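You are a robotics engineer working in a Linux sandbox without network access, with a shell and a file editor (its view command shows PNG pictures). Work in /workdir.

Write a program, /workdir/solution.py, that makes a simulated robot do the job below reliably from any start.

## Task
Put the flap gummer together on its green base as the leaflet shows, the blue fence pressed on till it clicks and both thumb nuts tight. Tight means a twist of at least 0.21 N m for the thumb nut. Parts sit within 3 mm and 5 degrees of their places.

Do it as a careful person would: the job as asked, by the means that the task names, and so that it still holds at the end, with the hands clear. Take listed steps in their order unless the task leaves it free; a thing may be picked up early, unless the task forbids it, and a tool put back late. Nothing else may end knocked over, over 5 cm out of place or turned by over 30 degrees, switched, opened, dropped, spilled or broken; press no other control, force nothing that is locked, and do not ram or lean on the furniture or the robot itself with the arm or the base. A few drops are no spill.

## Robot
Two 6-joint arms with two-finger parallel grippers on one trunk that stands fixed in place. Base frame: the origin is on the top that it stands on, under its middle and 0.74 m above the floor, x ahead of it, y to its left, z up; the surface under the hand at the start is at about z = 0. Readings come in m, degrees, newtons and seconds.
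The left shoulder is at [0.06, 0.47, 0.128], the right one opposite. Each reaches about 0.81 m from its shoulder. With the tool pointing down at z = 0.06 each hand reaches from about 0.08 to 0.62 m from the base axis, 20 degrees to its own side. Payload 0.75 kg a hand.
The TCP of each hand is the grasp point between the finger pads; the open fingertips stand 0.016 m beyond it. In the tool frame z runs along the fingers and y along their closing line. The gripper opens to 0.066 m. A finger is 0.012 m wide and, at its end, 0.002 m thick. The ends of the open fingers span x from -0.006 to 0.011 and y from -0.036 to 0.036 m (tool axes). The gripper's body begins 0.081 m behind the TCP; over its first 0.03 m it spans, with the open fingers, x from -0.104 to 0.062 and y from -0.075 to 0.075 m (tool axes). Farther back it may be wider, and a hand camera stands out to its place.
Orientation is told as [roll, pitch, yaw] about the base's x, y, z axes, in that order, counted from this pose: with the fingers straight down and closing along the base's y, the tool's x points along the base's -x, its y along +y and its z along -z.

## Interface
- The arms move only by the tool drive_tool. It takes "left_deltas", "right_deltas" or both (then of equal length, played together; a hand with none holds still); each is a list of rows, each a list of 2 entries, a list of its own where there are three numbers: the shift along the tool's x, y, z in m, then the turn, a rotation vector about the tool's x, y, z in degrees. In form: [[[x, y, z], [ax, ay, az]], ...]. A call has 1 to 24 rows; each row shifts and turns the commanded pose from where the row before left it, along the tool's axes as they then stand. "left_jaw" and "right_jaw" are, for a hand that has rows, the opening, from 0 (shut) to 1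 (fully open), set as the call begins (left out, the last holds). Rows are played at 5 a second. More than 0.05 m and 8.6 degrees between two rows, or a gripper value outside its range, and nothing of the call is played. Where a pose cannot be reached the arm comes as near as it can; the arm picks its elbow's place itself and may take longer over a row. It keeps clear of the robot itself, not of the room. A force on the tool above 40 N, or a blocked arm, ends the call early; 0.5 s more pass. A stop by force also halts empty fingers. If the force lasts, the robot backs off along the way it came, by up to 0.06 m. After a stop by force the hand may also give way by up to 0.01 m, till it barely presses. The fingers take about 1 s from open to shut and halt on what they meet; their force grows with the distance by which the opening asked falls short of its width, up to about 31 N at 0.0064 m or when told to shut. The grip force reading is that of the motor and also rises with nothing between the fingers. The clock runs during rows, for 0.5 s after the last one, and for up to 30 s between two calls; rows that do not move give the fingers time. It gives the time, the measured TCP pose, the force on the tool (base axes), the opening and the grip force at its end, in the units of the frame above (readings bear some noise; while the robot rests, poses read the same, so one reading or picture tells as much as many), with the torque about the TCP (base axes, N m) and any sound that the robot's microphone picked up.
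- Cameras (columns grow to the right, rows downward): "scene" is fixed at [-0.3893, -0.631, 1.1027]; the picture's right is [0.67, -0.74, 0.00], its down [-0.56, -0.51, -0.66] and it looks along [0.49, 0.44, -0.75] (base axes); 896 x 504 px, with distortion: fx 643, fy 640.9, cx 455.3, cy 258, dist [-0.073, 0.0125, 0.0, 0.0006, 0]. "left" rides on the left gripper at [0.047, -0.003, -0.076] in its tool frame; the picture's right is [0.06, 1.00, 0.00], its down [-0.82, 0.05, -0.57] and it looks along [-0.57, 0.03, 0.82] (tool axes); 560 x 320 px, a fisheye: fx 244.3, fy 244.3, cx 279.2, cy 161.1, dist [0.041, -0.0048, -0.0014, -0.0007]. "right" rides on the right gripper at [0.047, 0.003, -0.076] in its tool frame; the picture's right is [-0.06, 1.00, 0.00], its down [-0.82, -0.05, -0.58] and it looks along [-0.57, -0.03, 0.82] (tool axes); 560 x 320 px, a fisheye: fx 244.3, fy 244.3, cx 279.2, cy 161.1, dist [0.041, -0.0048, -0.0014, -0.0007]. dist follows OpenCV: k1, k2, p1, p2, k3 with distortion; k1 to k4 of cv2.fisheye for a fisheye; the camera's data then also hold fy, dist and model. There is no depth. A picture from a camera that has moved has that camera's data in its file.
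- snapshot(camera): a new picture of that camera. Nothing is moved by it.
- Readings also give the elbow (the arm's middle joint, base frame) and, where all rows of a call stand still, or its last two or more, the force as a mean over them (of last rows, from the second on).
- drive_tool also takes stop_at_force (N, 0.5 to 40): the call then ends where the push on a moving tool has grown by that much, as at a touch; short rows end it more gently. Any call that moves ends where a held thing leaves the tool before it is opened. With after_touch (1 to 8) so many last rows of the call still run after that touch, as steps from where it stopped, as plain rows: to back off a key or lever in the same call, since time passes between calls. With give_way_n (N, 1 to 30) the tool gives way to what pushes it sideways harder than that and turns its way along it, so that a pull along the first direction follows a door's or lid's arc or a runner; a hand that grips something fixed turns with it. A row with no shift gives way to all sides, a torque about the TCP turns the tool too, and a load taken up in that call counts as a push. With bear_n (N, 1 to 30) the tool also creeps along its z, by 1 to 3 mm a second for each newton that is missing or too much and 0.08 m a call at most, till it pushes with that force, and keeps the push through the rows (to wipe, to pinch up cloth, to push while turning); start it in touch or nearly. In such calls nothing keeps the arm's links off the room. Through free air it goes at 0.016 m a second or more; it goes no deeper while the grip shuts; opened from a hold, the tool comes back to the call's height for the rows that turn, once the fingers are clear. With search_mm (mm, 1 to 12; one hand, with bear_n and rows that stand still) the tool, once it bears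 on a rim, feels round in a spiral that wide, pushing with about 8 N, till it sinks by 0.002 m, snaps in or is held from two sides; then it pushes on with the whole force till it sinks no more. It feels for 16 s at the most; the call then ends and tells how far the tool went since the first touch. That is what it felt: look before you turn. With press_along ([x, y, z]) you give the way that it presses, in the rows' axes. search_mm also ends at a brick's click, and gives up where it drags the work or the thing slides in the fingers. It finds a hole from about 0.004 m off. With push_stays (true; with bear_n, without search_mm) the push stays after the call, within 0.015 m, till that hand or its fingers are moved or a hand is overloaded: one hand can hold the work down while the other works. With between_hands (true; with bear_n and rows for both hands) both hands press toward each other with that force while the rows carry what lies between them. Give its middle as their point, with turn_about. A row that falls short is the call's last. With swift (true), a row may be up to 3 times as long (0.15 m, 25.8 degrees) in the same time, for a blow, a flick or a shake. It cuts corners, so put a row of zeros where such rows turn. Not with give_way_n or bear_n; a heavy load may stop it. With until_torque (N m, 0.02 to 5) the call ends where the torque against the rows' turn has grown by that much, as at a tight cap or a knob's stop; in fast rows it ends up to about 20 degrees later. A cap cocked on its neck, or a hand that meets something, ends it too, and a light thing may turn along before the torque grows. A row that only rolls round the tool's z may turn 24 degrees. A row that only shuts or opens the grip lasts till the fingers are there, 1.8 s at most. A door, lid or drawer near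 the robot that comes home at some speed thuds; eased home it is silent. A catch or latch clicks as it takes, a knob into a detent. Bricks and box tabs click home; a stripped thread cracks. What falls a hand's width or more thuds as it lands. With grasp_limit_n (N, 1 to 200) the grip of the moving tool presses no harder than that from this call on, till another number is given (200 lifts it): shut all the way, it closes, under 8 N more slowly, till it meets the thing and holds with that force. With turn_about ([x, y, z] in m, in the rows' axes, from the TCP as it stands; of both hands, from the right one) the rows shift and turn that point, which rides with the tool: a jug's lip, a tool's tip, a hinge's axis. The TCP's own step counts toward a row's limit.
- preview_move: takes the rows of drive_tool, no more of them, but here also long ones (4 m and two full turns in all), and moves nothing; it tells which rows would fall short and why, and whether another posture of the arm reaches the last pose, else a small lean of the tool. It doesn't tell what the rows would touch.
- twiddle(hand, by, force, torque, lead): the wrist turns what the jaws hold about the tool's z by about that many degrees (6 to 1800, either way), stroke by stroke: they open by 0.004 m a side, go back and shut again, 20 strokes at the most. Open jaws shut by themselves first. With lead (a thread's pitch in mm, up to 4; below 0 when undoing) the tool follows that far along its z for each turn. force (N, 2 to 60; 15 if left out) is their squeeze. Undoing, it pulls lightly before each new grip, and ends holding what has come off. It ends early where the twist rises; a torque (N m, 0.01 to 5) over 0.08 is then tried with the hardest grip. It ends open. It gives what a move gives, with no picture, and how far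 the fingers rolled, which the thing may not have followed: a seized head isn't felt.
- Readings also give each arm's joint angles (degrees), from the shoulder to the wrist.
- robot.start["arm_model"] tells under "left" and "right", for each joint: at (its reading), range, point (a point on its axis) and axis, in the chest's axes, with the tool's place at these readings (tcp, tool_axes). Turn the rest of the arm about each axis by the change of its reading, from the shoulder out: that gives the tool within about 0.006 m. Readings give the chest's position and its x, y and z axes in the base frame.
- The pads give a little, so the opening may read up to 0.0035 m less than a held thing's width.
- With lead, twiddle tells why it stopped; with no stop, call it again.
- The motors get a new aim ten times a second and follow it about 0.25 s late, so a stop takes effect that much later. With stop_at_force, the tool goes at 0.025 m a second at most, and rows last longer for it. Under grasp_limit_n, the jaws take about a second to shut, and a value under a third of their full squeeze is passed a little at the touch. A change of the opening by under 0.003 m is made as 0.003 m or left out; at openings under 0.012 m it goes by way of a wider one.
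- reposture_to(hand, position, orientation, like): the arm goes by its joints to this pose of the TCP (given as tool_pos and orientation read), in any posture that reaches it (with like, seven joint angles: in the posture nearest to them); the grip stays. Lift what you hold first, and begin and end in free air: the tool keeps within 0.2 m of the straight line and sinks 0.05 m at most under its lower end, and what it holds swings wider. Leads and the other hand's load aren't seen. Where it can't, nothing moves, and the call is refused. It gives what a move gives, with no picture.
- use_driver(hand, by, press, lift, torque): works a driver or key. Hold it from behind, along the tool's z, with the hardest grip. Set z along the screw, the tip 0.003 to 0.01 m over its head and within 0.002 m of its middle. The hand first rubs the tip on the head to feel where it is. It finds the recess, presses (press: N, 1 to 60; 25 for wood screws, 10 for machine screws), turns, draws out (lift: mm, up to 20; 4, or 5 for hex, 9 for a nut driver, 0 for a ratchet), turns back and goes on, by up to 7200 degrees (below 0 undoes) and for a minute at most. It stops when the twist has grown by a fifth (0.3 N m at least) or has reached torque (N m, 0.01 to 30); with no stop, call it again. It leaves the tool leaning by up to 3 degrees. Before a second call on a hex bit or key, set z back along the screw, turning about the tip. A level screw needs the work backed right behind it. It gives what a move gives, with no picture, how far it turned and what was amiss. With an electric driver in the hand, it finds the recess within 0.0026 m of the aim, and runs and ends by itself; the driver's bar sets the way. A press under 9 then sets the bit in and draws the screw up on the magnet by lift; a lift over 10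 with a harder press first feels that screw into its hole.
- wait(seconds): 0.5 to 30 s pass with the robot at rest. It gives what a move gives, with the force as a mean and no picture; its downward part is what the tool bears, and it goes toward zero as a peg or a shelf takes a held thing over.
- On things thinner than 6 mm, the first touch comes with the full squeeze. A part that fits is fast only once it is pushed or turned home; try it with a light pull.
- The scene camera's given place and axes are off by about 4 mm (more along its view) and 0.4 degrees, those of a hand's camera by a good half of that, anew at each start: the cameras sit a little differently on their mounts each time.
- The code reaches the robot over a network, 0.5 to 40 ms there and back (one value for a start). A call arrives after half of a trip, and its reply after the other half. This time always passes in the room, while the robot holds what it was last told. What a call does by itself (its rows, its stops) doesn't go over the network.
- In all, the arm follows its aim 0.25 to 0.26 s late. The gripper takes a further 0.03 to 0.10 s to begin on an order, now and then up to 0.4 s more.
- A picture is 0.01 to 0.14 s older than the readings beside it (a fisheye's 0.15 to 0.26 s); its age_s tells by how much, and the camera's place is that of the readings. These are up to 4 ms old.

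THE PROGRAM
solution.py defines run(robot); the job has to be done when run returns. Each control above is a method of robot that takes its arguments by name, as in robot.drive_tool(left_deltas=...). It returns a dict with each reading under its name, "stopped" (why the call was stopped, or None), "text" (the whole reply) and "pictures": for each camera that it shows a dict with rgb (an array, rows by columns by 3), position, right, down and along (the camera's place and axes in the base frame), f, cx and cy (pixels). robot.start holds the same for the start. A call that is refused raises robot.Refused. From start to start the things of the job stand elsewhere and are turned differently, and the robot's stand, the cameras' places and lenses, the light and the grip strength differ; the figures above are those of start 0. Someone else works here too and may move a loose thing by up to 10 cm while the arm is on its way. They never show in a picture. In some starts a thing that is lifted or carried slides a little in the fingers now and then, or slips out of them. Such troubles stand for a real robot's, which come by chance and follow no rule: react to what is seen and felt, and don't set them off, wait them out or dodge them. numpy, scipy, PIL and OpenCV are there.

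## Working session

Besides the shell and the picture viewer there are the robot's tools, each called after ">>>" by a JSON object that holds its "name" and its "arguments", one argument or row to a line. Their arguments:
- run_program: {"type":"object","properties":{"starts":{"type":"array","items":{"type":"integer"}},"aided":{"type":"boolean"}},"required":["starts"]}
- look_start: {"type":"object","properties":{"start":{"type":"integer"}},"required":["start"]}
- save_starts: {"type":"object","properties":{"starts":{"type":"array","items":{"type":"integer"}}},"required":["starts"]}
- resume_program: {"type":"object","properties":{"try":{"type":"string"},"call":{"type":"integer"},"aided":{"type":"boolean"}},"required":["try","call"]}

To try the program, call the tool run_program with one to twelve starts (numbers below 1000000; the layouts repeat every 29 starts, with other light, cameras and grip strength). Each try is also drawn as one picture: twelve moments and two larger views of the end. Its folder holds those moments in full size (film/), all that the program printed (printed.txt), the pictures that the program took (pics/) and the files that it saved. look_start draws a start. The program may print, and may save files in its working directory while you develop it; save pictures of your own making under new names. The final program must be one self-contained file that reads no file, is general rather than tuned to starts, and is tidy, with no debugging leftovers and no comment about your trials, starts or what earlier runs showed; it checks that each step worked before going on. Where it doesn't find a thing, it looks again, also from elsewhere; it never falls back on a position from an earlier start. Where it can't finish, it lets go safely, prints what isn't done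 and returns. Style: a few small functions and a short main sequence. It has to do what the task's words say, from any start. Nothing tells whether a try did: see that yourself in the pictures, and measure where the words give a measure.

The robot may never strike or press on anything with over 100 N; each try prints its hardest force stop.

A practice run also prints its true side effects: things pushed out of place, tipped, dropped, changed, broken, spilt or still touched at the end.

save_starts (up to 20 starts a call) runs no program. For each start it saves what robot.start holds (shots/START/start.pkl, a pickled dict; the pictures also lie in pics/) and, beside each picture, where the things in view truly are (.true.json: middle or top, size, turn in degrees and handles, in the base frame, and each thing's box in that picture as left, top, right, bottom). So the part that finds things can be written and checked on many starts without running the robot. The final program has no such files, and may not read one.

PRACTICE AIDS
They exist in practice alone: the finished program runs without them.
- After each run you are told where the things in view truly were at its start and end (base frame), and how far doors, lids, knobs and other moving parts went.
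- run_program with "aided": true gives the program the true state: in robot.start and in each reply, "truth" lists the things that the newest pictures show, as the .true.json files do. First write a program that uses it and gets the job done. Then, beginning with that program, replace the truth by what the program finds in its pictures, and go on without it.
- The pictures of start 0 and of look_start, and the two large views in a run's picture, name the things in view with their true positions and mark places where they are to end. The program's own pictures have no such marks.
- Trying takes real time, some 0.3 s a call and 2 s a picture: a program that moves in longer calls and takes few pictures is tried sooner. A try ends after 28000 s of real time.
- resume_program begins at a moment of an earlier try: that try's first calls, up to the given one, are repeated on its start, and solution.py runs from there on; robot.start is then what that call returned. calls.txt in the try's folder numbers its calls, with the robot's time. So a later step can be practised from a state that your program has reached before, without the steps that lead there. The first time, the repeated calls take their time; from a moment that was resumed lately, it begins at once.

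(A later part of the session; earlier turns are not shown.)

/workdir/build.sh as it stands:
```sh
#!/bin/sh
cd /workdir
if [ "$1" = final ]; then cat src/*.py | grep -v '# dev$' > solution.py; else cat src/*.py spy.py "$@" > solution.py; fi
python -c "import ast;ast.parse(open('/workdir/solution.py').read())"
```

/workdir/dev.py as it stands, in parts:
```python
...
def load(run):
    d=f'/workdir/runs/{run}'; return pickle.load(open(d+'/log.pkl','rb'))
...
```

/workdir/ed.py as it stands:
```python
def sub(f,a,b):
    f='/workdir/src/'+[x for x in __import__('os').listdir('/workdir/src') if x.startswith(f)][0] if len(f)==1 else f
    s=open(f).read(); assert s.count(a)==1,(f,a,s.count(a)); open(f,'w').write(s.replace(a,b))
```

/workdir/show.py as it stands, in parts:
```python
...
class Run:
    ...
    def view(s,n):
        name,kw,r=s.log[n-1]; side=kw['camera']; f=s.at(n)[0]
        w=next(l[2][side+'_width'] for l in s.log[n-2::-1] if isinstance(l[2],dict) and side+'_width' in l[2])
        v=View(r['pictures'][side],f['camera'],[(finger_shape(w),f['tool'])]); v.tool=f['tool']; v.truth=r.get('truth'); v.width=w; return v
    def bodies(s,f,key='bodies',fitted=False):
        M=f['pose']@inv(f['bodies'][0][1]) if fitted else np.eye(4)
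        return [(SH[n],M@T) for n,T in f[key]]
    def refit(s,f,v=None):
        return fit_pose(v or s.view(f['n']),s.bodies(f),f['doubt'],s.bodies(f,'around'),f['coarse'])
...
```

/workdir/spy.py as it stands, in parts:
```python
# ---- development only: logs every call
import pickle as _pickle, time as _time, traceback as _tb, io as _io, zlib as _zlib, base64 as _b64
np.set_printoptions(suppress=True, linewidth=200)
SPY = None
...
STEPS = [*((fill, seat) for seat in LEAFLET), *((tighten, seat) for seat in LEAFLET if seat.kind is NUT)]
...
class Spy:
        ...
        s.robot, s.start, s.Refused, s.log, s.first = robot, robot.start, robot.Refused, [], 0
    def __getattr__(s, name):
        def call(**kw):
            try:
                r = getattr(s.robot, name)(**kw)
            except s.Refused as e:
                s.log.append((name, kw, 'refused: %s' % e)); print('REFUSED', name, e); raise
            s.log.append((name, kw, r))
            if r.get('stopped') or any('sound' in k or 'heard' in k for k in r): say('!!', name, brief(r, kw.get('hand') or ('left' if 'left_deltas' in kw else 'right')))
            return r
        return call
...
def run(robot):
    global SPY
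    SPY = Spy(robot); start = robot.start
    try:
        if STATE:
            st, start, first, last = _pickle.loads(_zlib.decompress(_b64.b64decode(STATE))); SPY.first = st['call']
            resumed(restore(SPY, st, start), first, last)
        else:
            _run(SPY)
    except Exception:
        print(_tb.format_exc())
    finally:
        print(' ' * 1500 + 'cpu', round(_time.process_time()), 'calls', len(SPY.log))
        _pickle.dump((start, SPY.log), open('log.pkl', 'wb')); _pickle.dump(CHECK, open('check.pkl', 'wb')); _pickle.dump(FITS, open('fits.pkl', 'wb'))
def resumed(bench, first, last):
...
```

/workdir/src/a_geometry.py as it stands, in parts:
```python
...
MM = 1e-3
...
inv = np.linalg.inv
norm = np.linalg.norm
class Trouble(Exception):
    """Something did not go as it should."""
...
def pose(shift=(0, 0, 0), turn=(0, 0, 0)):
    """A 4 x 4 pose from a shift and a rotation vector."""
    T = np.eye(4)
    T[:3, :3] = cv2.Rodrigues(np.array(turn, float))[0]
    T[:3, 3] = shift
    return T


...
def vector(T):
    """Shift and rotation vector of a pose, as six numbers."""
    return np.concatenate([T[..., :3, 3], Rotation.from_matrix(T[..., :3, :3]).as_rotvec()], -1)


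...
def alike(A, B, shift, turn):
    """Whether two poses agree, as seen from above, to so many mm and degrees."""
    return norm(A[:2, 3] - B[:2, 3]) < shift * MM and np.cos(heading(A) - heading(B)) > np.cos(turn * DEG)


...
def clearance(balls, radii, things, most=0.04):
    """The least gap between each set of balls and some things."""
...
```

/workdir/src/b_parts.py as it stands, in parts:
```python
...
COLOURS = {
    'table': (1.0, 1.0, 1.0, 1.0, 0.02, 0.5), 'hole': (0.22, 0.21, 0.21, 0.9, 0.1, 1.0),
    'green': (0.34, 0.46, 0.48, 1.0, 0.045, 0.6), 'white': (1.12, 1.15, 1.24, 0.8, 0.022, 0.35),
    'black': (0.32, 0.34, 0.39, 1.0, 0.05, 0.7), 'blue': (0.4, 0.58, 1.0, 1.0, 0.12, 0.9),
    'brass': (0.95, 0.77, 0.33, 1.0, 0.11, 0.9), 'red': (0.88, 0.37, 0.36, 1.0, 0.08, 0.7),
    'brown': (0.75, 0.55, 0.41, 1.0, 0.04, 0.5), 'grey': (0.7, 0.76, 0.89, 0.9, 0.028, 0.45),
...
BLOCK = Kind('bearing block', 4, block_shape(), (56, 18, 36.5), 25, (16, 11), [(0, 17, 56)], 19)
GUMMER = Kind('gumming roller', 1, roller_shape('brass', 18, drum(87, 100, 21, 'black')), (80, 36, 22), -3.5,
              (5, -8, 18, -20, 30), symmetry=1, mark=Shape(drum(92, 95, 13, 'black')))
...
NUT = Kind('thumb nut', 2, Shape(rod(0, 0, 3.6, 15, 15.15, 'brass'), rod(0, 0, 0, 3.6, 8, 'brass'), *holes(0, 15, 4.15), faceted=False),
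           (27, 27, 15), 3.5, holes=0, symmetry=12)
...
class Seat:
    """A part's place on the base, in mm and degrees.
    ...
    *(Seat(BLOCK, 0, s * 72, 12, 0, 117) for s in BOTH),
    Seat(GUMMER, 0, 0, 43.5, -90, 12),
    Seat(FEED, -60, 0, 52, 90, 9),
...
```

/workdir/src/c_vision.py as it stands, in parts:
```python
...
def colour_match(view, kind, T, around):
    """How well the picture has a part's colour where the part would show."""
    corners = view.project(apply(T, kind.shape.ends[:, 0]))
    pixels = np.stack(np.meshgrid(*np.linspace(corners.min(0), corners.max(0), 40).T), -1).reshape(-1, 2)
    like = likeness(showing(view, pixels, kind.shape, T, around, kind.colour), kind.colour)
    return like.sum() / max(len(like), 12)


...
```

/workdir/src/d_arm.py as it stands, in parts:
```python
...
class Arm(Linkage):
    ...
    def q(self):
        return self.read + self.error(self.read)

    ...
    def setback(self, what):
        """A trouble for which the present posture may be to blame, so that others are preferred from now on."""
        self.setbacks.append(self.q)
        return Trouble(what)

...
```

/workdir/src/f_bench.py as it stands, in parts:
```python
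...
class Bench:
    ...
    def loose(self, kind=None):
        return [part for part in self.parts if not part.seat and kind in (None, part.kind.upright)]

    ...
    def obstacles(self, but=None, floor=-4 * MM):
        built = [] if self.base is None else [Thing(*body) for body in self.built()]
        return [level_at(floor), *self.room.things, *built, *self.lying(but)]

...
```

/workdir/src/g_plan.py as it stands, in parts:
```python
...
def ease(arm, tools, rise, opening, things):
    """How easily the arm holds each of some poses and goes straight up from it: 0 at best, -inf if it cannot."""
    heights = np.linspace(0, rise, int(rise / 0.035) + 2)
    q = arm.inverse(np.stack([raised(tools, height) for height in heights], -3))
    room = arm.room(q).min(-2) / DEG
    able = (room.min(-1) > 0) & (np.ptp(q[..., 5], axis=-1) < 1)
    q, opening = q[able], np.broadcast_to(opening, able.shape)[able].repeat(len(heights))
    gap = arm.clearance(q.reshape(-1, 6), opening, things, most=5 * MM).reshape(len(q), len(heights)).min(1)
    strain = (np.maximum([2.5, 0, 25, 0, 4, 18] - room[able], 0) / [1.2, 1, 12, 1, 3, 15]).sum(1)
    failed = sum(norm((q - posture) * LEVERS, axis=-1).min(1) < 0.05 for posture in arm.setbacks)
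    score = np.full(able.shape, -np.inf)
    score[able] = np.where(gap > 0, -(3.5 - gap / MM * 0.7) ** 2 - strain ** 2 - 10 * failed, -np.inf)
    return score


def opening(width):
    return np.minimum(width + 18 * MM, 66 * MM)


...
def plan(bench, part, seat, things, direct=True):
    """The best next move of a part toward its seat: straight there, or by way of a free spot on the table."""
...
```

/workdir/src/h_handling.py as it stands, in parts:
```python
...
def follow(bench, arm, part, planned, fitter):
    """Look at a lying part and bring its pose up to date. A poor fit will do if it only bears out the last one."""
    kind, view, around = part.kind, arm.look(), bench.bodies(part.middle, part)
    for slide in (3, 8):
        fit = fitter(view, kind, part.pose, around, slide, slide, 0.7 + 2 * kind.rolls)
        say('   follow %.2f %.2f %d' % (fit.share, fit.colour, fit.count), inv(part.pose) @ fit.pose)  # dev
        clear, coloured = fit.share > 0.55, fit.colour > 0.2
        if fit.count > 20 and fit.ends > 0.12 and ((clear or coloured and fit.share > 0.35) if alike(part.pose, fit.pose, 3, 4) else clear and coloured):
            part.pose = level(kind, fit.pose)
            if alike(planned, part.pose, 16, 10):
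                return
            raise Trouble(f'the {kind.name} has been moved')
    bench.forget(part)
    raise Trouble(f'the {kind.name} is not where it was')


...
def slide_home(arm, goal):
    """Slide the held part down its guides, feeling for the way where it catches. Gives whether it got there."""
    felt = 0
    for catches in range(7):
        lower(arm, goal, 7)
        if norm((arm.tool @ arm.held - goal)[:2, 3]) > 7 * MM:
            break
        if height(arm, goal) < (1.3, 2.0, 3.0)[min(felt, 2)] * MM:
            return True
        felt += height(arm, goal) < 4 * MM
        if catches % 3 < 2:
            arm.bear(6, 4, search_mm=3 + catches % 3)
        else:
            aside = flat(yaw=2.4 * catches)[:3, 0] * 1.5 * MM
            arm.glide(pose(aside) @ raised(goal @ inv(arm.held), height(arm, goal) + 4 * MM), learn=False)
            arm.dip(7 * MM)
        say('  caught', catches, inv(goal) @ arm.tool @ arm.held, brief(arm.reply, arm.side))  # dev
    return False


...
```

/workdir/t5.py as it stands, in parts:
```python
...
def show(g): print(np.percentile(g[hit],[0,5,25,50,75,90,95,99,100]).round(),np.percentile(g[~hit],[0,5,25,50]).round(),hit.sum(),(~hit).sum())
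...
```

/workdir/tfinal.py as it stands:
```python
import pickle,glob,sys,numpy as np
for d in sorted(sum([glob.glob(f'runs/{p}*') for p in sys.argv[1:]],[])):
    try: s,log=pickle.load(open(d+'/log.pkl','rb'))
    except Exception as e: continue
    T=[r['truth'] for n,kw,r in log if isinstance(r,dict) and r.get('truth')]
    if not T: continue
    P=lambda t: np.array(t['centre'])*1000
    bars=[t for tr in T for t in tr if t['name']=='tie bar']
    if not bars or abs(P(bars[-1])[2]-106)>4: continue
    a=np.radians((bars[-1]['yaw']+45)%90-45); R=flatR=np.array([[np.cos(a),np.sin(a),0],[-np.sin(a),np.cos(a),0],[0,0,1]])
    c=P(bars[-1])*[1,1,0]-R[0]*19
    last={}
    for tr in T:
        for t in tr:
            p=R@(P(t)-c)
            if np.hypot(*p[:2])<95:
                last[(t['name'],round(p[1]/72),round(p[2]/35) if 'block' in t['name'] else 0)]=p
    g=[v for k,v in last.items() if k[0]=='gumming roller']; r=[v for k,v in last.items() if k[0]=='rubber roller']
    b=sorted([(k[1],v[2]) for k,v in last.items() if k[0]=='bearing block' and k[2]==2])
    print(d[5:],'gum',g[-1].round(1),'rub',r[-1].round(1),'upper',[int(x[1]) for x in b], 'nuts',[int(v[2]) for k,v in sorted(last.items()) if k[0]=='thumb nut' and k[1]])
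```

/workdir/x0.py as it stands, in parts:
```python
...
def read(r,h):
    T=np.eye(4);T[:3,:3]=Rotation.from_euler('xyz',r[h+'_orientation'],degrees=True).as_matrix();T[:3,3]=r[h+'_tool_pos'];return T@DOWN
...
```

```bash
cd /workdir && cat > tsure2.py <<'E'
import sys; args=sys.argv[1:]; sys.argv=['x']
exec(open('/workdir/show.py').read().split("if __name__")[0])
base=COLOURS['white']; out=[]; bs=[]
for run in args:
    R=Run(run); ck=pickle.load(open(f'/workdir/runs/{run}/check.pkl','rb')); end=ck[0]['call']
    tr=[]
    for l in R.log[:end]:
        if isinstance(l[2],dict): tr+=[t['centre'][:2] for t in l[2].get('truth') or [] if t['name']=='bearing block']
    tr=np.array(tr); views={}
    for f in R.fits:
        if f['bodies'][0][0]=='bearing block' and 0<f['n']<=end:
            v=views.setdefault(f['n'],None) or R.view(f['n']); views[f['n']]=v; row=[]
            for sure in (0.8,0.35):
                COLOURS['white']=base[:3]+(sure,)+base[4:]
                g=R.refit(f,v); c=colour_match(v,BLOCK,g.pose,R.bodies(f,'around'))
                row+=[norm(tr-g.pose[:2,3],axis=1).min()/MM,g.share,c,g.ends,g.share*c**.5*min(g.count/60,1)**.5]
            out.append(row)
            if max(row[0],row[5])>9 and max(row[1],row[6])>.55: print(run,f['n'],np.round(row,2).tolist())
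    fs=[f for f in R.fits if f['bodies'][0][0]=='base' and len(f['bodies'])>1 and not f['coarse']][::4]
    for f in fs:
        v=R.view(f['n']); COLOURS['white']=base[:3]+(0.35,)+base[4:]; g=R.refit(f,v)
        bs.append((f['share'],g.share,*(vector(inv(f['pose'])@g.pose)[:3]/MM)))
    COLOURS['white']=base
O=np.array(out); T=O[O[:,0]<9]; print(len(T),len(O)); print(np.percentile(T,[5,25,50,90],axis=0).round(2))
B=np.array(bs); print(B.mean(0).round(2),B.std(0).round(2))
E
python tsure2.py 050_start111 050_start112 050_start114 050_start115 050_start116 050_start117 050_start118 050_start119 050_start120 050_start121
```

```text
050_start111 31 [9.65, 0.89, 0.5, 0.79, 0.63, 9.77, 0.88, 0.5, 0.79, 0.62]
050_start111 31 [34.06, 0.58, 0.55, 0.29, 0.43, 33.98, 0.62, 0.53, 0.42, 0.45]
050_start111 85 [86.49, 0.38, 0.48, 0.25, 0.18, 86.57, 0.57, 0.47, 0.5, 0.32]
050_start112 32 [38.37, 0.56, 0.4, 0.51, 0.28, 38.28, 0.54, 0.41, 0.51, 0.27]
050_start112 32 [33.72, 0.55, 0.44, 0.38, 0.29, 33.25, 0.62, 0.45, 0.49, 0.35]
050_start116 47 [242.41, 0.48, 0.45, 0.29, 0.22, 242.85, 0.56, 0.44, 0.49, 0.27]
050_start116 91 [244.29, 0.4, 0.44, 0.26, 0.18, 243.5, 0.59, 0.44, 0.59, 0.31]
050_start117 48 [32.92, 0.61, 0.51, 0.63, 0.37, 33.04, 0.6, 0.51, 0.62, 0.38]
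050_start120 43 [460.88, 0.53, 0.73, 0.21, 0.45, 460.53, 0.57, 0.73, 0.25, 0.49]
050_start121 86 [33.43, 0.57, 0.49, 0.36, 0.39, 33.29, 0.56, 0.49, 0.52, 0.31]
050_start121 68 [27.89, 0.53, 0.58, 0.37, 0.4, 27.83, 0.62, 0.58, 0.53, 0.47]
116 220
[[1.05 0.74 0.33 0.58 0.47 1.08 0.77 0.33 0.66 0.48]
 [3.08 0.81 0.41 0.71 0.54 3.13 0.82 0.41 0.73 0.54]
 [4.06 0.84 0.49 0.77 0.58 4.02 0.85 0.49 0.78 0.59]
 [6.81 0.9  0.76 0.86 0.76 6.87 0.91 0.76 0.87 0.77]]
[ 0.79  0.81 -0.   -0.02 -0.03] [0.07 0.07 0.03 0.04 0.07]
```

```bash
cd /workdir && cat tgum.py | head -40; python tgum.py 050; python tfinal.py 050 2>&1 | tail -20; grep -h "centre from\|centred" runs/050_start11[1256]/printed.txt
```

```text
import pickle,glob,sys,re,numpy as np
for d in sorted(sum([glob.glob(f'runs/{p}*') for p in sys.argv[1:]],[])):
    try: s,log=pickle.load(open(d+'/log.pkl','rb'))
    except Exception: continue
    L=open(d+'/printed.txt').read().split('\n')
    T=[(i+1,r['truth']) for i,(n,kw,r) in enumerate(log) if isinstance(r,dict) and r.get('truth')]
    bars=[t for _,tr in T for t in tr if t['name']=='tie bar']
    if not bars or abs(bars[-1]['centre'][2]-.106)>.004: continue
    y0=round(bars[-1]['centre'][1]/.05)*.05
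    def at(name,n):
        c=[t for i,tr in T if i>=n for t in tr if t['name']==name]
        return round((c[0]['centre'][1]-y0)*1000) if c else None
    out=d[9:]
    for name in('gumming roller','rubber roller'):
        i=[i for i,l in enumerate(L) if 'MOVE '+name in l and 'seat' in l][-1]
        j=next(k for k in range(i,len(L)) if 'check base' in L[k]); seg=L[i:j+1]
        g=lambda key:[(int(l.split()[0]),float(re.search(r'\[(\S+)',l)[1])) for l in seg if key in l]
        sgn=-1 if name[0]=='g' else 1
        low=g('lowered')[-1]; ck=g('check base')[-1]; dp=g('dipped')[-1]
        out+=' | %s %s dip %4.1f(%s) low %4.1f(%s) chk %4.1f(%s) end %s'%(name[:3],re.search('left|right',L[i])[0][0],sgn*dp[1],at(name,dp[0]),sgn*low[1],at(name,low[0]),sgn*ck[1],at(name,ck[0]),at(name,T[-1][0]-150))
    z=lambda name,lo:[int(round([t for _,tr in T for t in tr if t['name']==name and t['centre'][2]>lo and abs(t['centre'][1]-y0-s*.072)<.01][-1]['centre'][2]*1000)) for s in(-1,1)]
    print(out,z('bearing block',.06),z('bearing cap',.08))
start111 | gum l dip -0.3(-8) low -0.1(-8) chk  0.9(-7) end -7 | rub l dip -0.2(-1) low -0.3(-1) chk  1.6(0) end 0 [67, 68] [93, 94]
start112 | gum l dip  0.7(-7) low -1.0(-9) chk  0.5(-8) end -8 | rub l dip  0.5(1) low -1.2(-1) chk  0.9(1) end 0 [67, 67] [93, 93]
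start114 | gum l dip -0.6(-8) low -0.6(-9) chk  0.6(-8) end -8 | rub l dip  0.7(1) low -0.5(-1) chk -0.0(0) end 0 [67, 67] [93, 93]
start115 | gum l dip  1.2(-8) low -0.4(-9) chk  0.2(-8) end -8 | rub l dip -0.6(-1) low -0.9(-1) chk  0.4(0) end 0 [67, 67] [93, 93]
start116 | gum l dip  0.5(-6) low -2.9(-9) chk  1.2(-7) end -7 | rub l dip -0.2(0) low -1.3(-1) chk -0.2(0) end 0 [67, 68] [93, 94]
start117 | gum l dip  1.0(-7) low -0.8(-9) chk  0.7(-8) end -8 | rub l dip  0.6(0) low -0.8(-1) chk -0.2(0) end 0 [67, 67] [93, 93]
start118 | gum l dip  1.7(-6) low -0.8(-9) chk -0.3(-9) end -9 | rub l dip -0.3(-1) low -0.6(-1) chk -0.1(-1) end -1 [67, 67] [93, 93]
start119 | gum l dip  0.5(-8) low -1.1(-9) chk  0.5(-8) end -8 | rub l dip -0.4(-1) low  0.2(0) chk  0.5(1) end 1 [67, 67] [93, 93]
start121 | gum l dip  1.8(-6) low -1.9(-10) chk  0.2(-8) end -8 | rub l dip  0.2(0) low -0.5(-1) chk -0.4(-1) end -1 [67, 67] [93, 93]
050_start111 gum [-1. -8. 43.] rub [-1. -2. 81.] upper [67, 68] nuts [119, 120]
050_start112 gum [ 0. -8. 44.] rub [ 0.  0. 80.] upper [67, 67] nuts [118, 118]
050_start114 gum [ 1. -9. 44.] rub [ 1. -1. 80.] upper [67, 67] nuts [118, 118]
050_start115 gum [ 0. -8. 44.] rub [ 0.  0. 80.] upper [67, 80, 67] nuts [118, 118]
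050_start116 gum [-2. -7. 43.] rub [-1.  0. 81.] upper [67, 68] nuts [119, 120]
050_start117 gum [ 0. -7. 44.] rub [ 0.  1. 80.] upper [67, 67] nuts [118, 118]
050_start118 gum [-2. -9. 44.] rub [-1. -1. 80.] upper [67, 67] nuts [118, 118]
050_start119 gum [ 0. -7. 44.] rub [ 0.  1. 80.] upper [67, 67] nuts [126]
050_start121 gum [ 0. -9. 44.] rub [ 0. -2. 80.] upper [67, 67] nuts [118, 118]
 249   centre from [0.3 0.7 -0.8 | -0.2 -0.2 -0.2]
 250   centred [0.1 0.3 -0.8 | -0.3 -0.2 0.1]
 481   centre from [-0.3 0.1 1.0 | -0.1 -0.7 -0.1]
 481   centred [-0.3 0.1 1.0 | -0.1 -0.7 -0.1]
 221   centre from [1.0 0.6 -0.1 | -0.2 0.3 -0.1]
 222   centred [-0.2 0.0 -0.0 | -0.4 0.6 0.1]
 443   centre from [-1.5 -0.4 0.8 | 0.2 1.0 0.5]
 448   centred [0.0 0.0 1.7 | 0.4 0.6 0.1]
 243   centre from [0.7 0.0 -0.1 | -0.4 -0.0 0.1]
 247   centred [-0.3 0.0 -0.0 | -0.2 0.3 -0.1]
 530   centre from [-1.3 -0.5 -0.0 | -0.1 -0.1 0.1]
 533   centred [0.2 0.2 0.3 | 0.5 -0.5 0.2]
 286   centre from [1.8 0.4 -1.0 | 0.0 -0.0 -0.4]
 287   centred [-0.0 -0.5 -0.8 | -0.0 0.6 -0.0]
 549   centre from [-0.9 -0.6 1.1 | -0.3 -1.0 -0.1]
 552   centred [-0.1 0.2 2.0 | 0.0 -1.3 -0.0]
```

```bash
cd /workdir && awk '/MOVE tighten/{f=1} f' runs/050_start116/printed.txt | grep -v "base 0\|  nut 0" | cut -c1-200; grep -h "twists" runs/050_start1*/printed.txt runs/043*/printed.txt | awk '{ if (NF>16) print }' | cut -c1-160 | tail -50
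```

```text
 796 MOVE tighten nut left score 0 turn
 811   twists [0.05 0.02 0.01 0.02 0.03] idle 0.07 w 0.0295  22.8
 812   stroke 140.0 0.07 0.0295 False
 818   stroke 140.0 0.14 0.0298 False
 824   stroke 140.0 0.12 0.0301 False
 830   stroke 139.0 0.06 0.0298 False
 836   stroke 139.0 0.1 0.0295 False
 842   stroke 139.0 0.09 0.0294 False
 848 !! drive_tool F [1.5, -0.2, 1.9] {'stopped': 'stopped in row 11 (left hand): the torque grew by the amount asked; the commanded pose is now the measured one', 'stopped in row 11 (left hand)': 'th
 849   stroke -10.0 0.0 0.03 True
 850    opened [-0.1 0.4 -0.0 | -0.1 -0.0 -0.0] 0.0
 854 MOVE tighten nut left score 0 turn
 876   twists [0.15 0.18 0.18 0.2  0.22 0.26 0.24 0.18 0.16 0.1  0.16 0.29] idle 0.06 w 0.0295  23.1
 877    opened [-0.1 1.4 0.9 | -0.4 -0.0 0.7] 0.1
 881 MOVE tighten nut left score 0 turn
 898   twists [0.22 0.19 0.13 0.08 0.28 0.34 0.4 ] idle 0.06 w 0.0294  22.9
 899    opened [0.4 1.2 1.1 | -0.3 -0.1 0.9] 0.1
 905 MOVE tighten nut right score 0 turn
 921   twists [0.06 0.01 0.06 0.03 0.03] idle 0.06 w 0.0295  22.2
 922   stroke 139.0 0.09 0.0295 False
 928   stroke 140.0 0.1 0.0301 False
 934   stroke 139.0 0.06 0.0301 False
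 940   stroke 140.0 0.07 0.0294 False
 946   stroke 140.0 0.08 0.0298 False
 952   stroke 139.0 0.11 0.0301 False
 958   stroke 139.0 0.21 0.0295 False
 964 !! drive_tool F [0.7, 0.5, 0.7] {'stopped': 'stopped in row 8 (right hand): the torque grew by the amount asked; the commanded pose is now the measured one', 'stopped in row 8 (right hand)': 'the
 965   stroke -48.0 0.05 0.0294 True
 966    opened [0.6 0.6 -0.2 | -0.2 0.1 0.4] 0.1
 970 MOVE tighten nut right score 0 turn
 993   twists [0.18 0.2  0.2  0.18 0.23 0.2  0.2  0.29 0.26 0.26 0.24 0.26] idle 0.04 w 0.0294  22.8
 994    opened [0.6 1.5 0.1 | -0.4 0.2 1.0] 0.1
 998 MOVE tighten nut right score 0 turn
1018   twists [0.2  0.16 0.08 0.08 0.32 0.32 0.32 0.32 0.38] idle 0.04 w 0.0294  22.6
1019    opened [0.3 -0.1 -0.5 | -0.1 0.0 1.0] 0.1
                                                                                                                                                                                                        
 746   twists [0.16 0.17 0.17 0.22 0.22 0.24 0.27 0.24 0.29 0.28 0.34 0.33] idle 0.06 w 0.0292  33.0
 840   twists [0.12 0.13 0.19 0.17 0.18 0.13 0.17 0.19 0.22 0.19 0.19 0.18] idle 0.04 w 0.0297  33.4
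 868   twists [0.17 0.14 0.04 0.14 0.14 0.19 0.26 0.21 0.32 0.24 0.32 0.34] idle 0.04 w 0.0292  33.1
 894   twists [ 0.28  0.22  0.3   0.24  0.21  0.15 -0.06  0.2   0.27  0.36  0.36] idle 0.07 w 0.0292  33.2
 876   twists [0.15 0.18 0.18 0.2  0.22 0.26 0.24 0.18 0.16 0.1  0.16 0.29] idle 0.06 w 0.0295  23.1
 993   twists [0.18 0.2  0.2  0.18 0.23 0.2  0.2  0.29 0.26 0.26 0.24 0.26] idle 0.04 w 0.0294  22.8
 798   twists [0.21 0.22 0.12 0.14 0.14 0.27 0.28 0.3  0.27 0.3  0.31 0.39] idle 0.07 w 0.0294  33.0
 757   twists [0.24 0.27 0.22 0.22 0.17 0.11 0.22 0.24 0.36 0.41] idle 0.05 w 0.0294  20.2
```

```bash
cd /workdir && cp -r src src_old12 && python - <<'E'
from ed import sub
sub('b',"'white': (1.12, 1.15, 1.24, 0.8,","'white': (1.12, 1.15, 1.24, 0.35,")
sub('b',"Seat(GUMMER, 0, 0, 43.5,","Seat(GUMMER, 0, -0.4, 43.5,")
sub('h',"""        clear, coloured = fit.share > 0.55, fit.colour > 0.2
        if fit.count > 20 and fit.ends > 0.12 and ((clear or coloured and fit.share > 0.35) if alike(part.pose, fit.pose, 3, 4) else clear and coloured):
""","""        shows = fit.share > 0.35 if alike(part.pose, fit.pose, 3, 4) else fit.share > 0.55 and fit.colour > 0.2
        if shows and fit.count > 20 and fit.ends > 0.12:
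""")
sub('h',"raise Trouble(f'the {kind.name} is not where it was')","raise arm.setback(f'the {kind.name} is not where it was')")
sub('h',"""        if norm((arm.tool @ arm.held - goal)[:2, 3]) > 7 * MM:
            break
""","""        if norm((arm.tool @ arm.held - goal)[:2, 3]) > (3 if arm.part.kind is NUT else 7) * MM:
            raise arm.setback(f'the {arm.part.kind.name} has slid off its guides')
""")
sub('g',"""    q, opening = q[able], np.broadcast_to(opening, able.shape)[able].repeat(len(heights))
    gap = arm.clearance(q.reshape(-1, 6), opening, things, most=5 * MM).reshape(len(q), len(heights)).min(1)
""","""    q, opening = q[able], np.broadcast_to(opening, able.shape)[able]
    gap = np.full(len(q), 5 * MM)
    for first in range(0, len(q), 1000):
        batch = slice(first, first + 1000)
        gap[batch] = np.min([arm.clearance(postures, opening[batch], things, most=5 * MM) for postures in q[batch].swapaxes(0, 1)], 0)
""")
s=open('spy.py').read()
s=s.replace("s.log.append((name, kw, 'refused: %s' % e));","s.keep((name, kw, 'refused: %s' % e));").replace("s.log.append((name, kw, r))","s.keep((name, kw, r))")
s=s.replace("    def __getattr__(s, name):","    def keep(s, entry):\n        s.log.append(None)\n        with open('/tmp/spy_%d.part' % _os.getpid(), 'ab') as f: _pickle.dump(entry, f)\n    def __getattr__(s, name):")
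s=s.replace("import pickle as _pickle,","import os as _os, resource as _res, pickle as _pickle,")
s=s.replace("'calls', len(SPY.log))\n","'calls', len(SPY.log), 'peak MB', _res.getrusage(_res.RUSAGE_SELF).ru_maxrss // 1024)\n        with open('/tmp/spy_%d.part' % _os.getpid(), 'rb') as f: SPY.log = [_pickle.load(f) for _ in SPY.log]\n        _os.remove('/tmp/spy_%d.part' % _os.getpid())\n")
open('spy.py','w').write(s)
E
cat > tmem.py <<'E'
import resource,time,sys
sys.argv=['x']
exec(open('why.py').read().split("if __name__")[0])
b,start=load('050_start114',13); 
import gc; gc.collect()
import tracemalloc; tracemalloc.start()
for k in (13,):
    seat=STEPS[k][1]; part=b.loose(seat.kind)[0]; t=time.time()
    m=plan(b,part,seat,b.obstacles(part),direct=False); print(m.score,time.time()-t,tracemalloc.get_traced_memory()[1]/1e6)
b,start=load('050_start114',3); tracemalloc.reset_peak(); base=tracemalloc.get_traced_memory()[0]
for k in (3,4,12):
    seat=STEPS[k][1]; part=b.loose(seat.kind)[0]; t=time.time()
    m=plan(b,part,seat,b.obstacles(part),direct=False); print(m.score,time.time()-t,(tracemalloc.get_traced_memory()[1]-base)/1e6)
E
python tmem.py; ./build.sh; python tmem.py; df -h /tmp /workdir | cat; du -sh runs
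```

```text
-9.747352187956373 2.3533759117126465 192.706033
-3.842067650451614 1.0749523639678955 177.444475
-5.057814351986458 0.9129228591918945 177.444475
-3.385101639316883 1.7979795932769775 237.968363
-9.747352187956373 2.368468999862671 35.869957
-3.842067650451614 1.0227375030517578 177.445491
-5.057814351986458 0.8544051647186279 177.445491
-3.385101639316883 1.4537642002105713 177.445491
Filesystem      Size  Used Avail Use% Mounted on
/dev/vda        252G   16G   66G  19% /
/dev/vda        252G   16G   66G  19% /
14G	runs
```

>>> {"name": "run_program", "arguments": {
  "starts": [119,120,122,123,124,125,126,127,128,129,130,131],
  "aided": true
}}

```text
start 119: the program ran to its end; ended at 1338 s after 880 calls; force stops 0; side effects: none; picture: runs/051_start119/film.png
truly, at the start (base frame, m): paste pan middle [0.431, 0.348, 0.011], turned -67.0 degrees; bearing block middle [0.368, -0.224, 0.018], turned 123.0 degrees; bearing block middle [0.307, -0.134, 0.018], turned 129.0 degrees; bearing block middle [0.369, 0.199, 0.018], turned -146.0 degrees; bearing block middle [0.368, -0.285, 0.018], turned 97.0 degrees; gumming roller middle [0.254, 0.321, 0.03], turned -91.0 degrees; rubber roller middle [0.305, 0.503, 0.018], turned -4.0 degrees; feed board middle [0.07, 0.273, 0.01], turned -94.0 degrees; delivery board middle [0.476, 0.543, 0.005], turned 35.0 degrees; bearing cap middle [0.218, -0.157, 0.008], turned 69.0 degrees; bearing cap middle [0.451, -0.166, 0.008], turned 110.0 degrees; tie bar middle [0.599, 0.271, 0.005], turned -157.0 degrees; paper fence middle [0.118, -0.234, 0.008], turned -157.0 degrees; thumb nut middle [0.482, -0.092, 0.008], turned -122.0 degrees; thumb nut middle [0.467, 0.034, 0.008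], turned -174.0 degrees; roller rest middle [0.29, 0.329, 0.018], turned -91.0 degrees
truly, at the end (base frame, m): paste pan middle [0.312, 0.05, 0.023], turned -90.0 degrees; bearing block middle [0.312, -0.022, 0.067], turned -90.0 degrees; bearing block middle [0.312, 0.122, 0.067], turned 90.0 degrees; bearing block middle [0.312, 0.122, 0.03], turned -90.0 degrees; bearing block middle [0.313, -0.023, 0.03], turned -90.0 degrees; gumming roller middle [0.312, 0.042, 0.044], turned -90.0 degrees; rubber roller middle [0.312, 0.05, 0.08], turned -90.0 degrees; feed board middle [0.252, 0.049, 0.062], turned -90.0 degrees; delivery board middle [0.372, 0.05, 0.057], turned 90.0 degrees; bearing cap middle [0.313, 0.122, 0.093], turned -90.0 degrees; bearing cap middle [0.312, -0.022, 0.093], turned -90.0 degrees; tie bar middle [0.331, 0.05, 0.106], turned 90.0 degrees; paper fence middle [0.253, 0.107, 0.07], turned 90.0 degrees; thumb nut middle [0.331, -0.022, 0.118], turned 28.0 degrees; thumb nut middle [0.331, 0.122, 0.118], turned 157.0 degrees; letter g block middle [0.377, -0.375, 0.012], turned -83.0 degrees
.0 -0.0 0.0] aim [-0.1 -0.1 -3.1 | 0.3 0.4 0.0]
 853 !! drive_tool F [0.4, 1.0, 0.4] {'stopped': 'stopped in row 18 (right hand): the torque grew by the amount asked; the commanded pose is now the measured one', 'stopped in row 18 (right hand)': 'the torque grew by the amount asked; the commanded pose is now the measured one'}
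 854   stroke 78.0 0.16 0.0298 True
 855    opened [-0.1 -0.2 -0.0 | -0.0 -0.0 0.2] 0.0
 860 MOVE tighten nut right score 0 turn
 865    base 0.79 623 [-0.2 -1.2 0.4 | -0.0 0.3 -0.2]
 865    nut 0.86 [-0.0 0.6 1.3 | -0.0 0.0 0.0] aim [-2.3 -0.3 32.1 | -0.1 -0.0 0.0]
 867    base 0.83 605 [-0.3 -0.1 -0.4 | 0.1 0.2 -0.0]
 867    nut 0.79 [0.0 0.3 0.8 | -0.0 0.0 0.0] aim [-1.4 -1.6 20.0 | 0.1 -0.0 -0.0]
 869    base 0.85 540 [-1.5 -1.1 -2.6 | -0.2 0.6 -0.0]
 869    nut 0.72 [-0.3 0.3 0.3 | 0.0 -0.0 0.0] aim [-1.4 1.2 1.7 | -0.1 0.2 -0.0]
 873   twists [0.3  0.38] idle 0.06 w 0.0292  32.7
 874    opened [-0.5 -0.3 0.2 | 0.1 -0.1 0.9] 0.1
                                                                                                                                                                                                                                                                                                                                                                                                                                                                                                                                                                                                                                                                                                                                                                                                                                                                                                                                                                                                                                                                                                                                                                                                                                                                                                                                                                                                                                                                                                                                                            cpu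 99 calls 880 peak MB 351

start 120: the program ran to its end; ended at 1314 s after 928 calls; force stops 0; side effects: none; picture: runs/051_start120/film.png
truly, at the start (base frame, m): paste pan middle [0.168, 0.155, 0.011], turned -122.0 degrees; bearing block middle [0.159, 0.03, 0.018], turned -80.0 degrees; bearing block middle [0.423, -0.237, 0.018], turned -36.0 degrees; bearing block middle [0.158, -0.244, 0.018], turned -114.0 degrees; bearing block middle [0.326, -0.251, 0.018], turned 12.0 degrees; gumming roller middle [0.341, 0.366, 0.023], turned 3.0 degrees; rubber roller middle [0.296, 0.23, 0.018], turned -164.0 degrees; feed board middle [0.144, 0.307, 0.01], turned -94.0 degrees; delivery board middle [0.498, 0.371, 0.005], turned 92.0 degrees; bearing cap middle [0.48, 0.138, 0.008], turned -162.0 degrees; bearing cap middle [0.584, -0.194, 0.008], turned 55.0 degrees; tie bar middle [0.423, 0.059, 0.005], turned 97.0 degrees; paper fence middle [0.267, -0.233, 0.008], turned -32.0 degrees; thumb nut middle [0.085, -0.23, 0.008], turned -149.0 degrees; thumb nut middle [0.471, -0.116, 0.008], turned 63.0 degrees; roller rest middle [0.282, 0.335, 0.018], turned -90.0 degrees
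truly, at the end (base frame, m): paste pan middle [0.312, 0.049, 0.023], turned 90.0 degrees; bearing block middle [0.313, 0.122, 0.03], turned 90.0 degrees; bearing block middle [0.313, -0.022, 0.03], turned 90.0 degrees; bearing block middle [0.312, -0.022, 0.067], turned 90.0 degrees; bearing block middle [0.313, 0.122, 0.067], turned -90.0 degrees; gumming roller middle [0.313, 0.04, 0.044], turned -90.0 degrees; rubber roller middle [0.312, 0.05, 0.08], turned 90.0 degrees; feed board middle [0.252, 0.05, 0.062], turned -90.0 degrees; delivery board middle [0.373, 0.05, 0.057], turned 90.0 degrees; bearing cap middle [0.312, 0.122, 0.093], turned 90.0 degrees; bearing cap middle [0.313, -0.022, 0.093], turned -90.0 degrees; tie bar middle [0.331, 0.051, 0.106], turned 90.0 degrees; paper fence middle [0.252, 0.108, 0.07], turned -90.0 degrees; thumb nut middle [0.331, -0.022, 0.118], turned -55.0 degrees; thumb nut middle [0.331, 0.122, 0.118], turned 128.0 degrees; letter g block middle [0.377, -0.375, 0.012], turned -83.0 degrees
 | 0.4 0.3 0.0]
 895 !! drive_tool F [-0.8, -0.3, 1.3] {'stopped': 'stopped in row 19 (right hand): the torque grew by the amount asked; the commanded pose is now the measured one', 'stopped in row 19 (right hand)': 'the torque grew by the amount asked; the commanded pose is now the measured one'}
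 896   stroke 91.0 0.01 0.0293 True
 897    opened [0.8 -0.7 0.1 | 0.2 0.1 0.0] 0.0
 902 MOVE tighten nut right score 0 turn
 907    base 0.83 635 [0.8 -0.2 -0.2 | -0.2 -0.3 -0.1]
 907    nut 0.88 [0.4 0.0 0.8 | -0.0 0.0 0.0] aim [-1.4 -0.1 32.5 | 0.0 -0.3 -0.0]
 909    base 0.85 594 [0.3 -0.5 0.0 | -0.0 -0.3 -0.0]
 909    nut 0.84 [-0.0 0.0 -0.2 | -0.0 -0.0 0.0] aim [-0.7 -0.6 20.5 | 0.1 -0.0 -0.0]
 911    base 0.83 527 [0.2 -0.4 0.0 | -0.1 -0.2 0.0]
 911    nut 0.83 [0.5 -0.2 0.2 | 0.0 0.0 0.0] aim [0.7 0.6 -0.2 | -0.1 0.0 -0.0]
 921   twists [0.27 0.3  0.3  0.24 0.16 0.1  0.1  0.28 0.43] idle 0.07 w 0.0293  32.0
 922    opened [0.2 0.6 0.1 | -0.2 0.1 0.9] 0.0
                                                                                                                                                                                                                                                                                                                                                                                                                                                                                                                                                                                                                                                                                                                                                                                                                                                                                                                                                                                                                                                                                                                                                                                                                                                                                                                                                                                                                                                                                                                                                            cpu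 118 calls 928 peak MB 353

start 122: the program ran to its end; ended at 1278 s after 947 calls; force stops 0; side effects: none; picture: runs/051_start122/film.png
truly, at the start (base frame, m): paste pan middle [0.466, 0.201, 0.011], turned 39.0 degrees; bearing block middle [0.244, 0.216, 0.018], turned -85.0 degrees; bearing block middle [0.136, -0.048, 0.018], turned 79.0 degrees; bearing block middle [0.099, 0.026, 0.018], turned 14.0 degrees; bearing block middle [0.409, -0.224, 0.018], turned -174.0 degrees; gumming roller middle [0.076, 0.237, 0.019], turned -57.0 degrees; rubber roller middle [0.483, 0.45, 0.028], turned -102.0 degrees; feed board middle [0.359, 0.526, 0.01], turned -37.0 degrees; delivery board middle [0.494, 0.408, 0.005], turned -92.0 degrees; bearing cap middle [0.477, -0.095, 0.008], turned 124.0 degrees; bearing cap middle [0.354, -0.272, 0.008], turned -147.0 degrees; tie bar middle [0.593, 0.396, 0.005], turned 74.0 degrees; paper fence middle [0.339, -0.172, 0.008], turned 29.0 degrees; thumb nut middle [0.068, -0.186, 0.008], turned 93.0 degrees; thumb nut middle [0.468, 0.026, 0.008], turned -73.0 degrees; roller rest middle [0.282, 0.335, 0.018], turned -90.0 degrees
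truly, at the end (base frame, m): paste pan middle [0.312, 0.05, 0.023], turned 90.0 degrees; bearing block middle [0.312, 0.122, 0.03], turned -90.0 degrees; bearing block middle [0.312, 0.122, 0.067], turned 90.0 degrees; bearing block middle [0.312, -0.022, 0.067], turned -90.0 degrees; bearing block middle [0.312, -0.022, 0.03], turned 90.0 degrees; gumming roller middle [0.313, 0.041, 0.044], turned -90.0 degrees; rubber roller middle [0.312, 0.049, 0.08], turned -90.0 degrees; feed board middle [0.252, 0.05, 0.062], turned -90.0 degrees; delivery board middle [0.373, 0.05, 0.057], turned -90.0 degrees; bearing cap middle [0.313, -0.022, 0.093], turned -90.0 degrees; bearing cap middle [0.312, 0.122, 0.093], turned -90.0 degrees; tie bar middle [0.331, 0.05, 0.106], turned 90.0 degrees; paper fence middle [0.252, 0.108, 0.07], turned -90.0 degrees; thumb nut middle [0.331, -0.022, 0.118], turned 179.0 degrees; thumb nut middle [0.331, 0.122, 0.118], turned -155.0 degrees; letter g block middle [0.377, -0.375, 0.012], turned -83.0 degrees
 base 0.77 569 [-0.3 -0.2 -1.3 | 0.2 -0.1 0.0]
 907    nut 0.70 [0.2 0.5 0.4 | -0.0 -0.0 0.0] aim [-0.4 0.5 18.3 | -0.2 -0.2 0.0]
 909    base 0.72 478 [-0.2 -0.2 -0.5 | 0.2 -0.1 0.0]
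 909    nut 0.70 [-0.1 0.5 0.1 | -0.0 0.0 0.0] aim [-0.5 0.5 -0.9 | -0.1 0.0 -0.0]
 922   twists [0.18 0.11 0.08 0.04 0.12 0.2  0.26 0.3  0.3  0.28 0.26 0.02] idle 0.07 w 0.0297  21.9
 923    opened [-0.1 0.6 0.5 | -0.1 -0.1 0.5] 0.1
 927 MOVE tighten nut right score 0 turn
 932    base 0.80 623 [-0.4 -0.3 -0.7 | 0.1 -0.1 -0.0]
 932    nut 0.83 [0.3 0.7 0.8 | -0.0 0.0 0.0] aim [0.3 -1.4 32.0 | 0.2 0.3 0.0]
 934    base 0.76 564 [-0.3 -0.4 -0.5 | 0.2 -0.1 0.0]
 934    nut 0.73 [0.2 0.6 0.5 | -0.0 -0.0 0.0] aim [-0.4 -0.5 18.4 | -0.0 -0.1 0.0]
 936    base 0.73 504 [0.1 -0.7 -0.4 | 0.1 -0.2 0.0]
 936    nut 0.79 [-0.0 0.5 0.1 | -0.0 -0.0 0.0] aim [-0.6 0.1 2.0 | -0.0 0.0 -0.0]
 940   twists [0.27 0.44] idle 0.07 w 0.0294  21.9
 941    opened [-1.6 0.6 -0.4 | -0.1 -0.3 1.0] 0.1
                                                                                                                                                                                                                                                                                                                                                                                                                                                                                                                                                                                                                                                                                                                                                                                                                                                                                                                                                                                                                                                                                                                                                                                                                                                                                                                                                                                                                                                                                                                                                            cpu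 113 calls 947 peak MB 351

start 123: the program ran to its end; ended at 1200 s after 826 calls; force stops 0; side effects: none; picture: runs/051_start123/film.png
truly, at the start (base frame, m): paste pan middle [0.421, 0.19, 0.011], turned 169.0 degrees; bearing block middle [0.515, -0.298, 0.018], turned 48.0 degrees; bearing block middle [0.312, -0.108, 0.018], turned -119.0 degrees; bearing block middle [0.211, -0.124, 0.018], turned -78.0 degrees; bearing block middle [0.418, -0.105, 0.018], turned -156.0 degrees; gumming roller middle [0.089, 0.298, 0.019], turned 47.0 degrees; rubber roller middle [0.129, 0.01, 0.018], turned -42.0 degrees; feed board middle [0.279, 0.494, 0.01], turned 11.0 degrees; delivery board middle [0.531, 0.435, 0.005], turned -154.0 degrees; bearing cap middle [0.1, -0.103, 0.008], turned -99.0 degrees; bearing cap middle [0.458, 0.082, 0.008], turned -161.0 degrees; tie bar middle [0.511, 0.176, 0.005], turned -92.0 degrees; paper fence middle [0.367, -0.203, 0.008], turned 39.0 degrees; thumb nut middle [0.418, 0.014, 0.008], turned -143.0 degrees; thumb nut middle [0.471, -0.182, 0.008], turned -12.0 degrees; blue spacer middle [0.277, -0.365, 0.01], turned -89.0 degrees
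truly, at the end (base frame, m): paste pan middle [0.312, 0.051, 0.023], turned 90.0 degrees; bearing block middle [0.312, 0.122, 0.03], turned 90.0 degrees; bearing block middle [0.312, -0.022, 0.067], turned 90.0 degrees; bearing block middle [0.312, -0.022, 0.03], turned -90.0 degrees; bearing block middle [0.312, 0.123, 0.067], turned 90.0 degrees; gumming roller middle [0.312, 0.041, 0.044], turned -90.0 degrees; rubber roller middle [0.312, 0.05, 0.08], turned 90.0 degrees; feed board middle [0.252, 0.05, 0.062], turned -90.0 degrees; delivery board middle [0.373, 0.05, 0.057], turned -90.0 degrees; bearing cap middle [0.312, -0.022, 0.093], turned 90.0 degrees; bearing cap middle [0.313, 0.123, 0.093], turned 90.0 degrees; tie bar middle [0.331, 0.05, 0.106], turned -90.0 degrees; paper fence middle [0.252, 0.108, 0.07], turned -90.0 degrees; thumb nut middle [0.331, 0.122, 0.118], turned 101.0 degrees; thumb nut middle [0.331, -0.022, 0.118], turned 53.0 degrees; letter g block middle [0.377, -0.375, 0.012], turned -83.0 degrees
 | 0.0 0.0 0.0] aim [1.7 0.7 1.8 | 0.1 0.1 0.0]
 797 !! drive_tool F [-1.2, -0.6, 0.2] {'stopped': 'stopped in row 19 (right hand): the torque grew by the amount asked; the commanded pose is now the measured one', 'stopped in row 19 (right hand)': 'the torque grew by the amount asked; the commanded pose is now the measured one'}
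 798   stroke 83.0 -0.05 0.03 True
 799    opened [-0.0 0.0 0.0 | 0.1 0.0 0.0] 0.0
 804 MOVE tighten nut right score 0 turn
 809    base 0.83 646 [0.7 0.6 -0.7 | 0.0 -0.1 -0.1]
 809    nut 0.82 [0.2 0.2 0.9 | -0.0 0.0 -0.0] aim [-1.9 -0.7 27.3 | 0.3 0.5 0.0]
 811    base 0.84 610 [0.1 -0.2 -0.4 | 0.2 -0.1 -0.1]
 811    nut 0.80 [-0.1 0.4 0.1 | 0.0 0.0 0.0] aim [-1.1 1.9 18.3 | 0.1 -0.0 -0.0]
 813    base 0.82 524 [0.2 -0.2 -0.3 | 0.1 0.0 0.0]
 813    nut 0.77 [-0.3 0.0 -0.3 | 0.0 -0.0 0.0] aim [-0.2 0.9 0.2 | 0.1 -0.0 -0.0]
 818   twists [0.19 0.28 0.34 0.42] idle 0.06 w 0.0293  32.8
 819    opened [1.1 0.4 -0.3 | 0.1 -0.0 1.1] 0.1
                                                                                                                                                                                                                                                                                                                                                                                                                                                                                                                                                                                                                                                                                                                                                                                                                                                                                                                                                                                                                                                                                                                                                                                                                                                                                                                                                                                                                                                                                                                                                            cpu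 98 calls 826 peak MB 343

start 124: the program ran to its end; ended at 1227 s after 874 calls; force stops 0; side effects: none; picture: runs/051_start124/film.png
truly, at the start (base frame, m): paste pan middle [0.41, 0.5, 0.011], turned -32.0 degrees; bearing block middle [0.257, -0.199, 0.018], turned -37.0 degrees; bearing block middle [0.38, -0.097, 0.018], turned -124.0 degrees; bearing block middle [0.495, -0.263, 0.018], turned 111.0 degrees; bearing block middle [0.31, -0.303, 0.018], turned -103.0 degrees; gumming roller middle [0.063, 0.167, 0.019], turned 104.0 degrees; rubber roller middle [0.426, 0.15, 0.018], turned 138.0 degrees; feed board middle [0.485, 0.381, 0.01], turned 2.0 degrees; delivery board middle [0.593, 0.499, 0.005], turned -111.0 degrees; bearing cap middle [0.175, -0.219, 0.008], turned -80.0 degrees; bearing cap middle [0.345, -0.234, 0.008], turned -7.0 degrees; tie bar middle [0.442, 0.231, 0.005], turned -72.0 degrees; paper fence middle [0.149, 0.006, 0.008], turned -40.0 degrees; thumb nut middle [0.48, -0.194, 0.008], turned -163.0 degrees; thumb nut middle [0.258, -0.116, 0.008], turned -137.0 degrees; roller rest middle [0.282, 0.335, 0.018], turned -90.0 degrees
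truly, at the end (base frame, m): paste pan middle [0.311, 0.05, 0.023], turned -90.0 degrees; bearing block middle [0.312, -0.023, 0.067], turned 90.0 degrees; bearing block middle [0.312, 0.123, 0.067], turned -90.0 degrees; bearing block middle [0.312, -0.022, 0.03], turned -90.0 degrees; bearing block middle [0.312, 0.123, 0.03], turned -90.0 degrees; gumming roller middle [0.312, 0.04, 0.044], turned -90.0 degrees; rubber roller middle [0.312, 0.049, 0.08], turned 90.0 degrees; feed board middle [0.252, 0.049, 0.062], turned -90.0 degrees; delivery board middle [0.372, 0.05, 0.057], turned -90.0 degrees; bearing cap middle [0.312, -0.022, 0.093], turned -90.0 degrees; bearing cap middle [0.312, 0.122, 0.093], turned -90.0 degrees; tie bar middle [0.331, 0.05, 0.106], turned -90.0 degrees; paper fence middle [0.252, 0.107, 0.07], turned -90.0 degrees; thumb nut middle [0.331, -0.022, 0.118], turned -96.0 degrees; thumb nut middle [0.331, 0.122, 0.118], turned -174.0 degrees; letter g block middle [0.377, -0.375, 0.012], turned -83.0 degrees
7.6 | -0.6 -0.6 0.0]
 844 !! drive_tool F [1.0, 1.1, 2.3] {'stopped': 'stopped in row 20 (right hand): the torque grew by the amount asked; the commanded pose is now the measured one', 'stopped in row 20 (right hand)': 'the torque grew by the amount asked; the commanded pose is now the measured one'}
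 845   stroke 104.0 -0.05 0.0293 True
 846    opened [0.1 0.0 -0.0 | -0.0 0.1 0.0] 0.1
 851 MOVE tighten nut right score 0 turn
 856    base 0.79 649 [0.2 -0.4 -0.7 | -0.0 -0.3 -0.2]
 856    nut 0.82 [0.1 0.4 0.2 | -0.0 0.0 0.0] aim [-2.5 -1.1 32.9 | -0.2 -0.1 0.0]
 858    base 0.84 618 [-0.3 -0.3 -0.6 | 0.1 -0.3 0.1]
 858    nut 0.86 [-0.1 0.3 -0.3 | -0.0 0.0 0.0] aim [-1.7 -0.3 19.4 | -0.1 -0.0 0.0]
 860    base 0.82 554 [-0.4 -0.0 -0.6 | 0.2 -0.2 0.0]
 860    nut 0.83 [-0.1 0.3 -0.2 | 0.0 0.0 0.0] aim [-0.6 -1.1 0.4 | -0.1 -0.0 0.0]
 867   twists [0.19 0.29 0.33 0.28 0.3  0.22] idle 0.08 w 0.0301 slip 24.9
 868    opened [-0.6 0.8 -0.5 | -0.3 -0.1 0.7] 0.1
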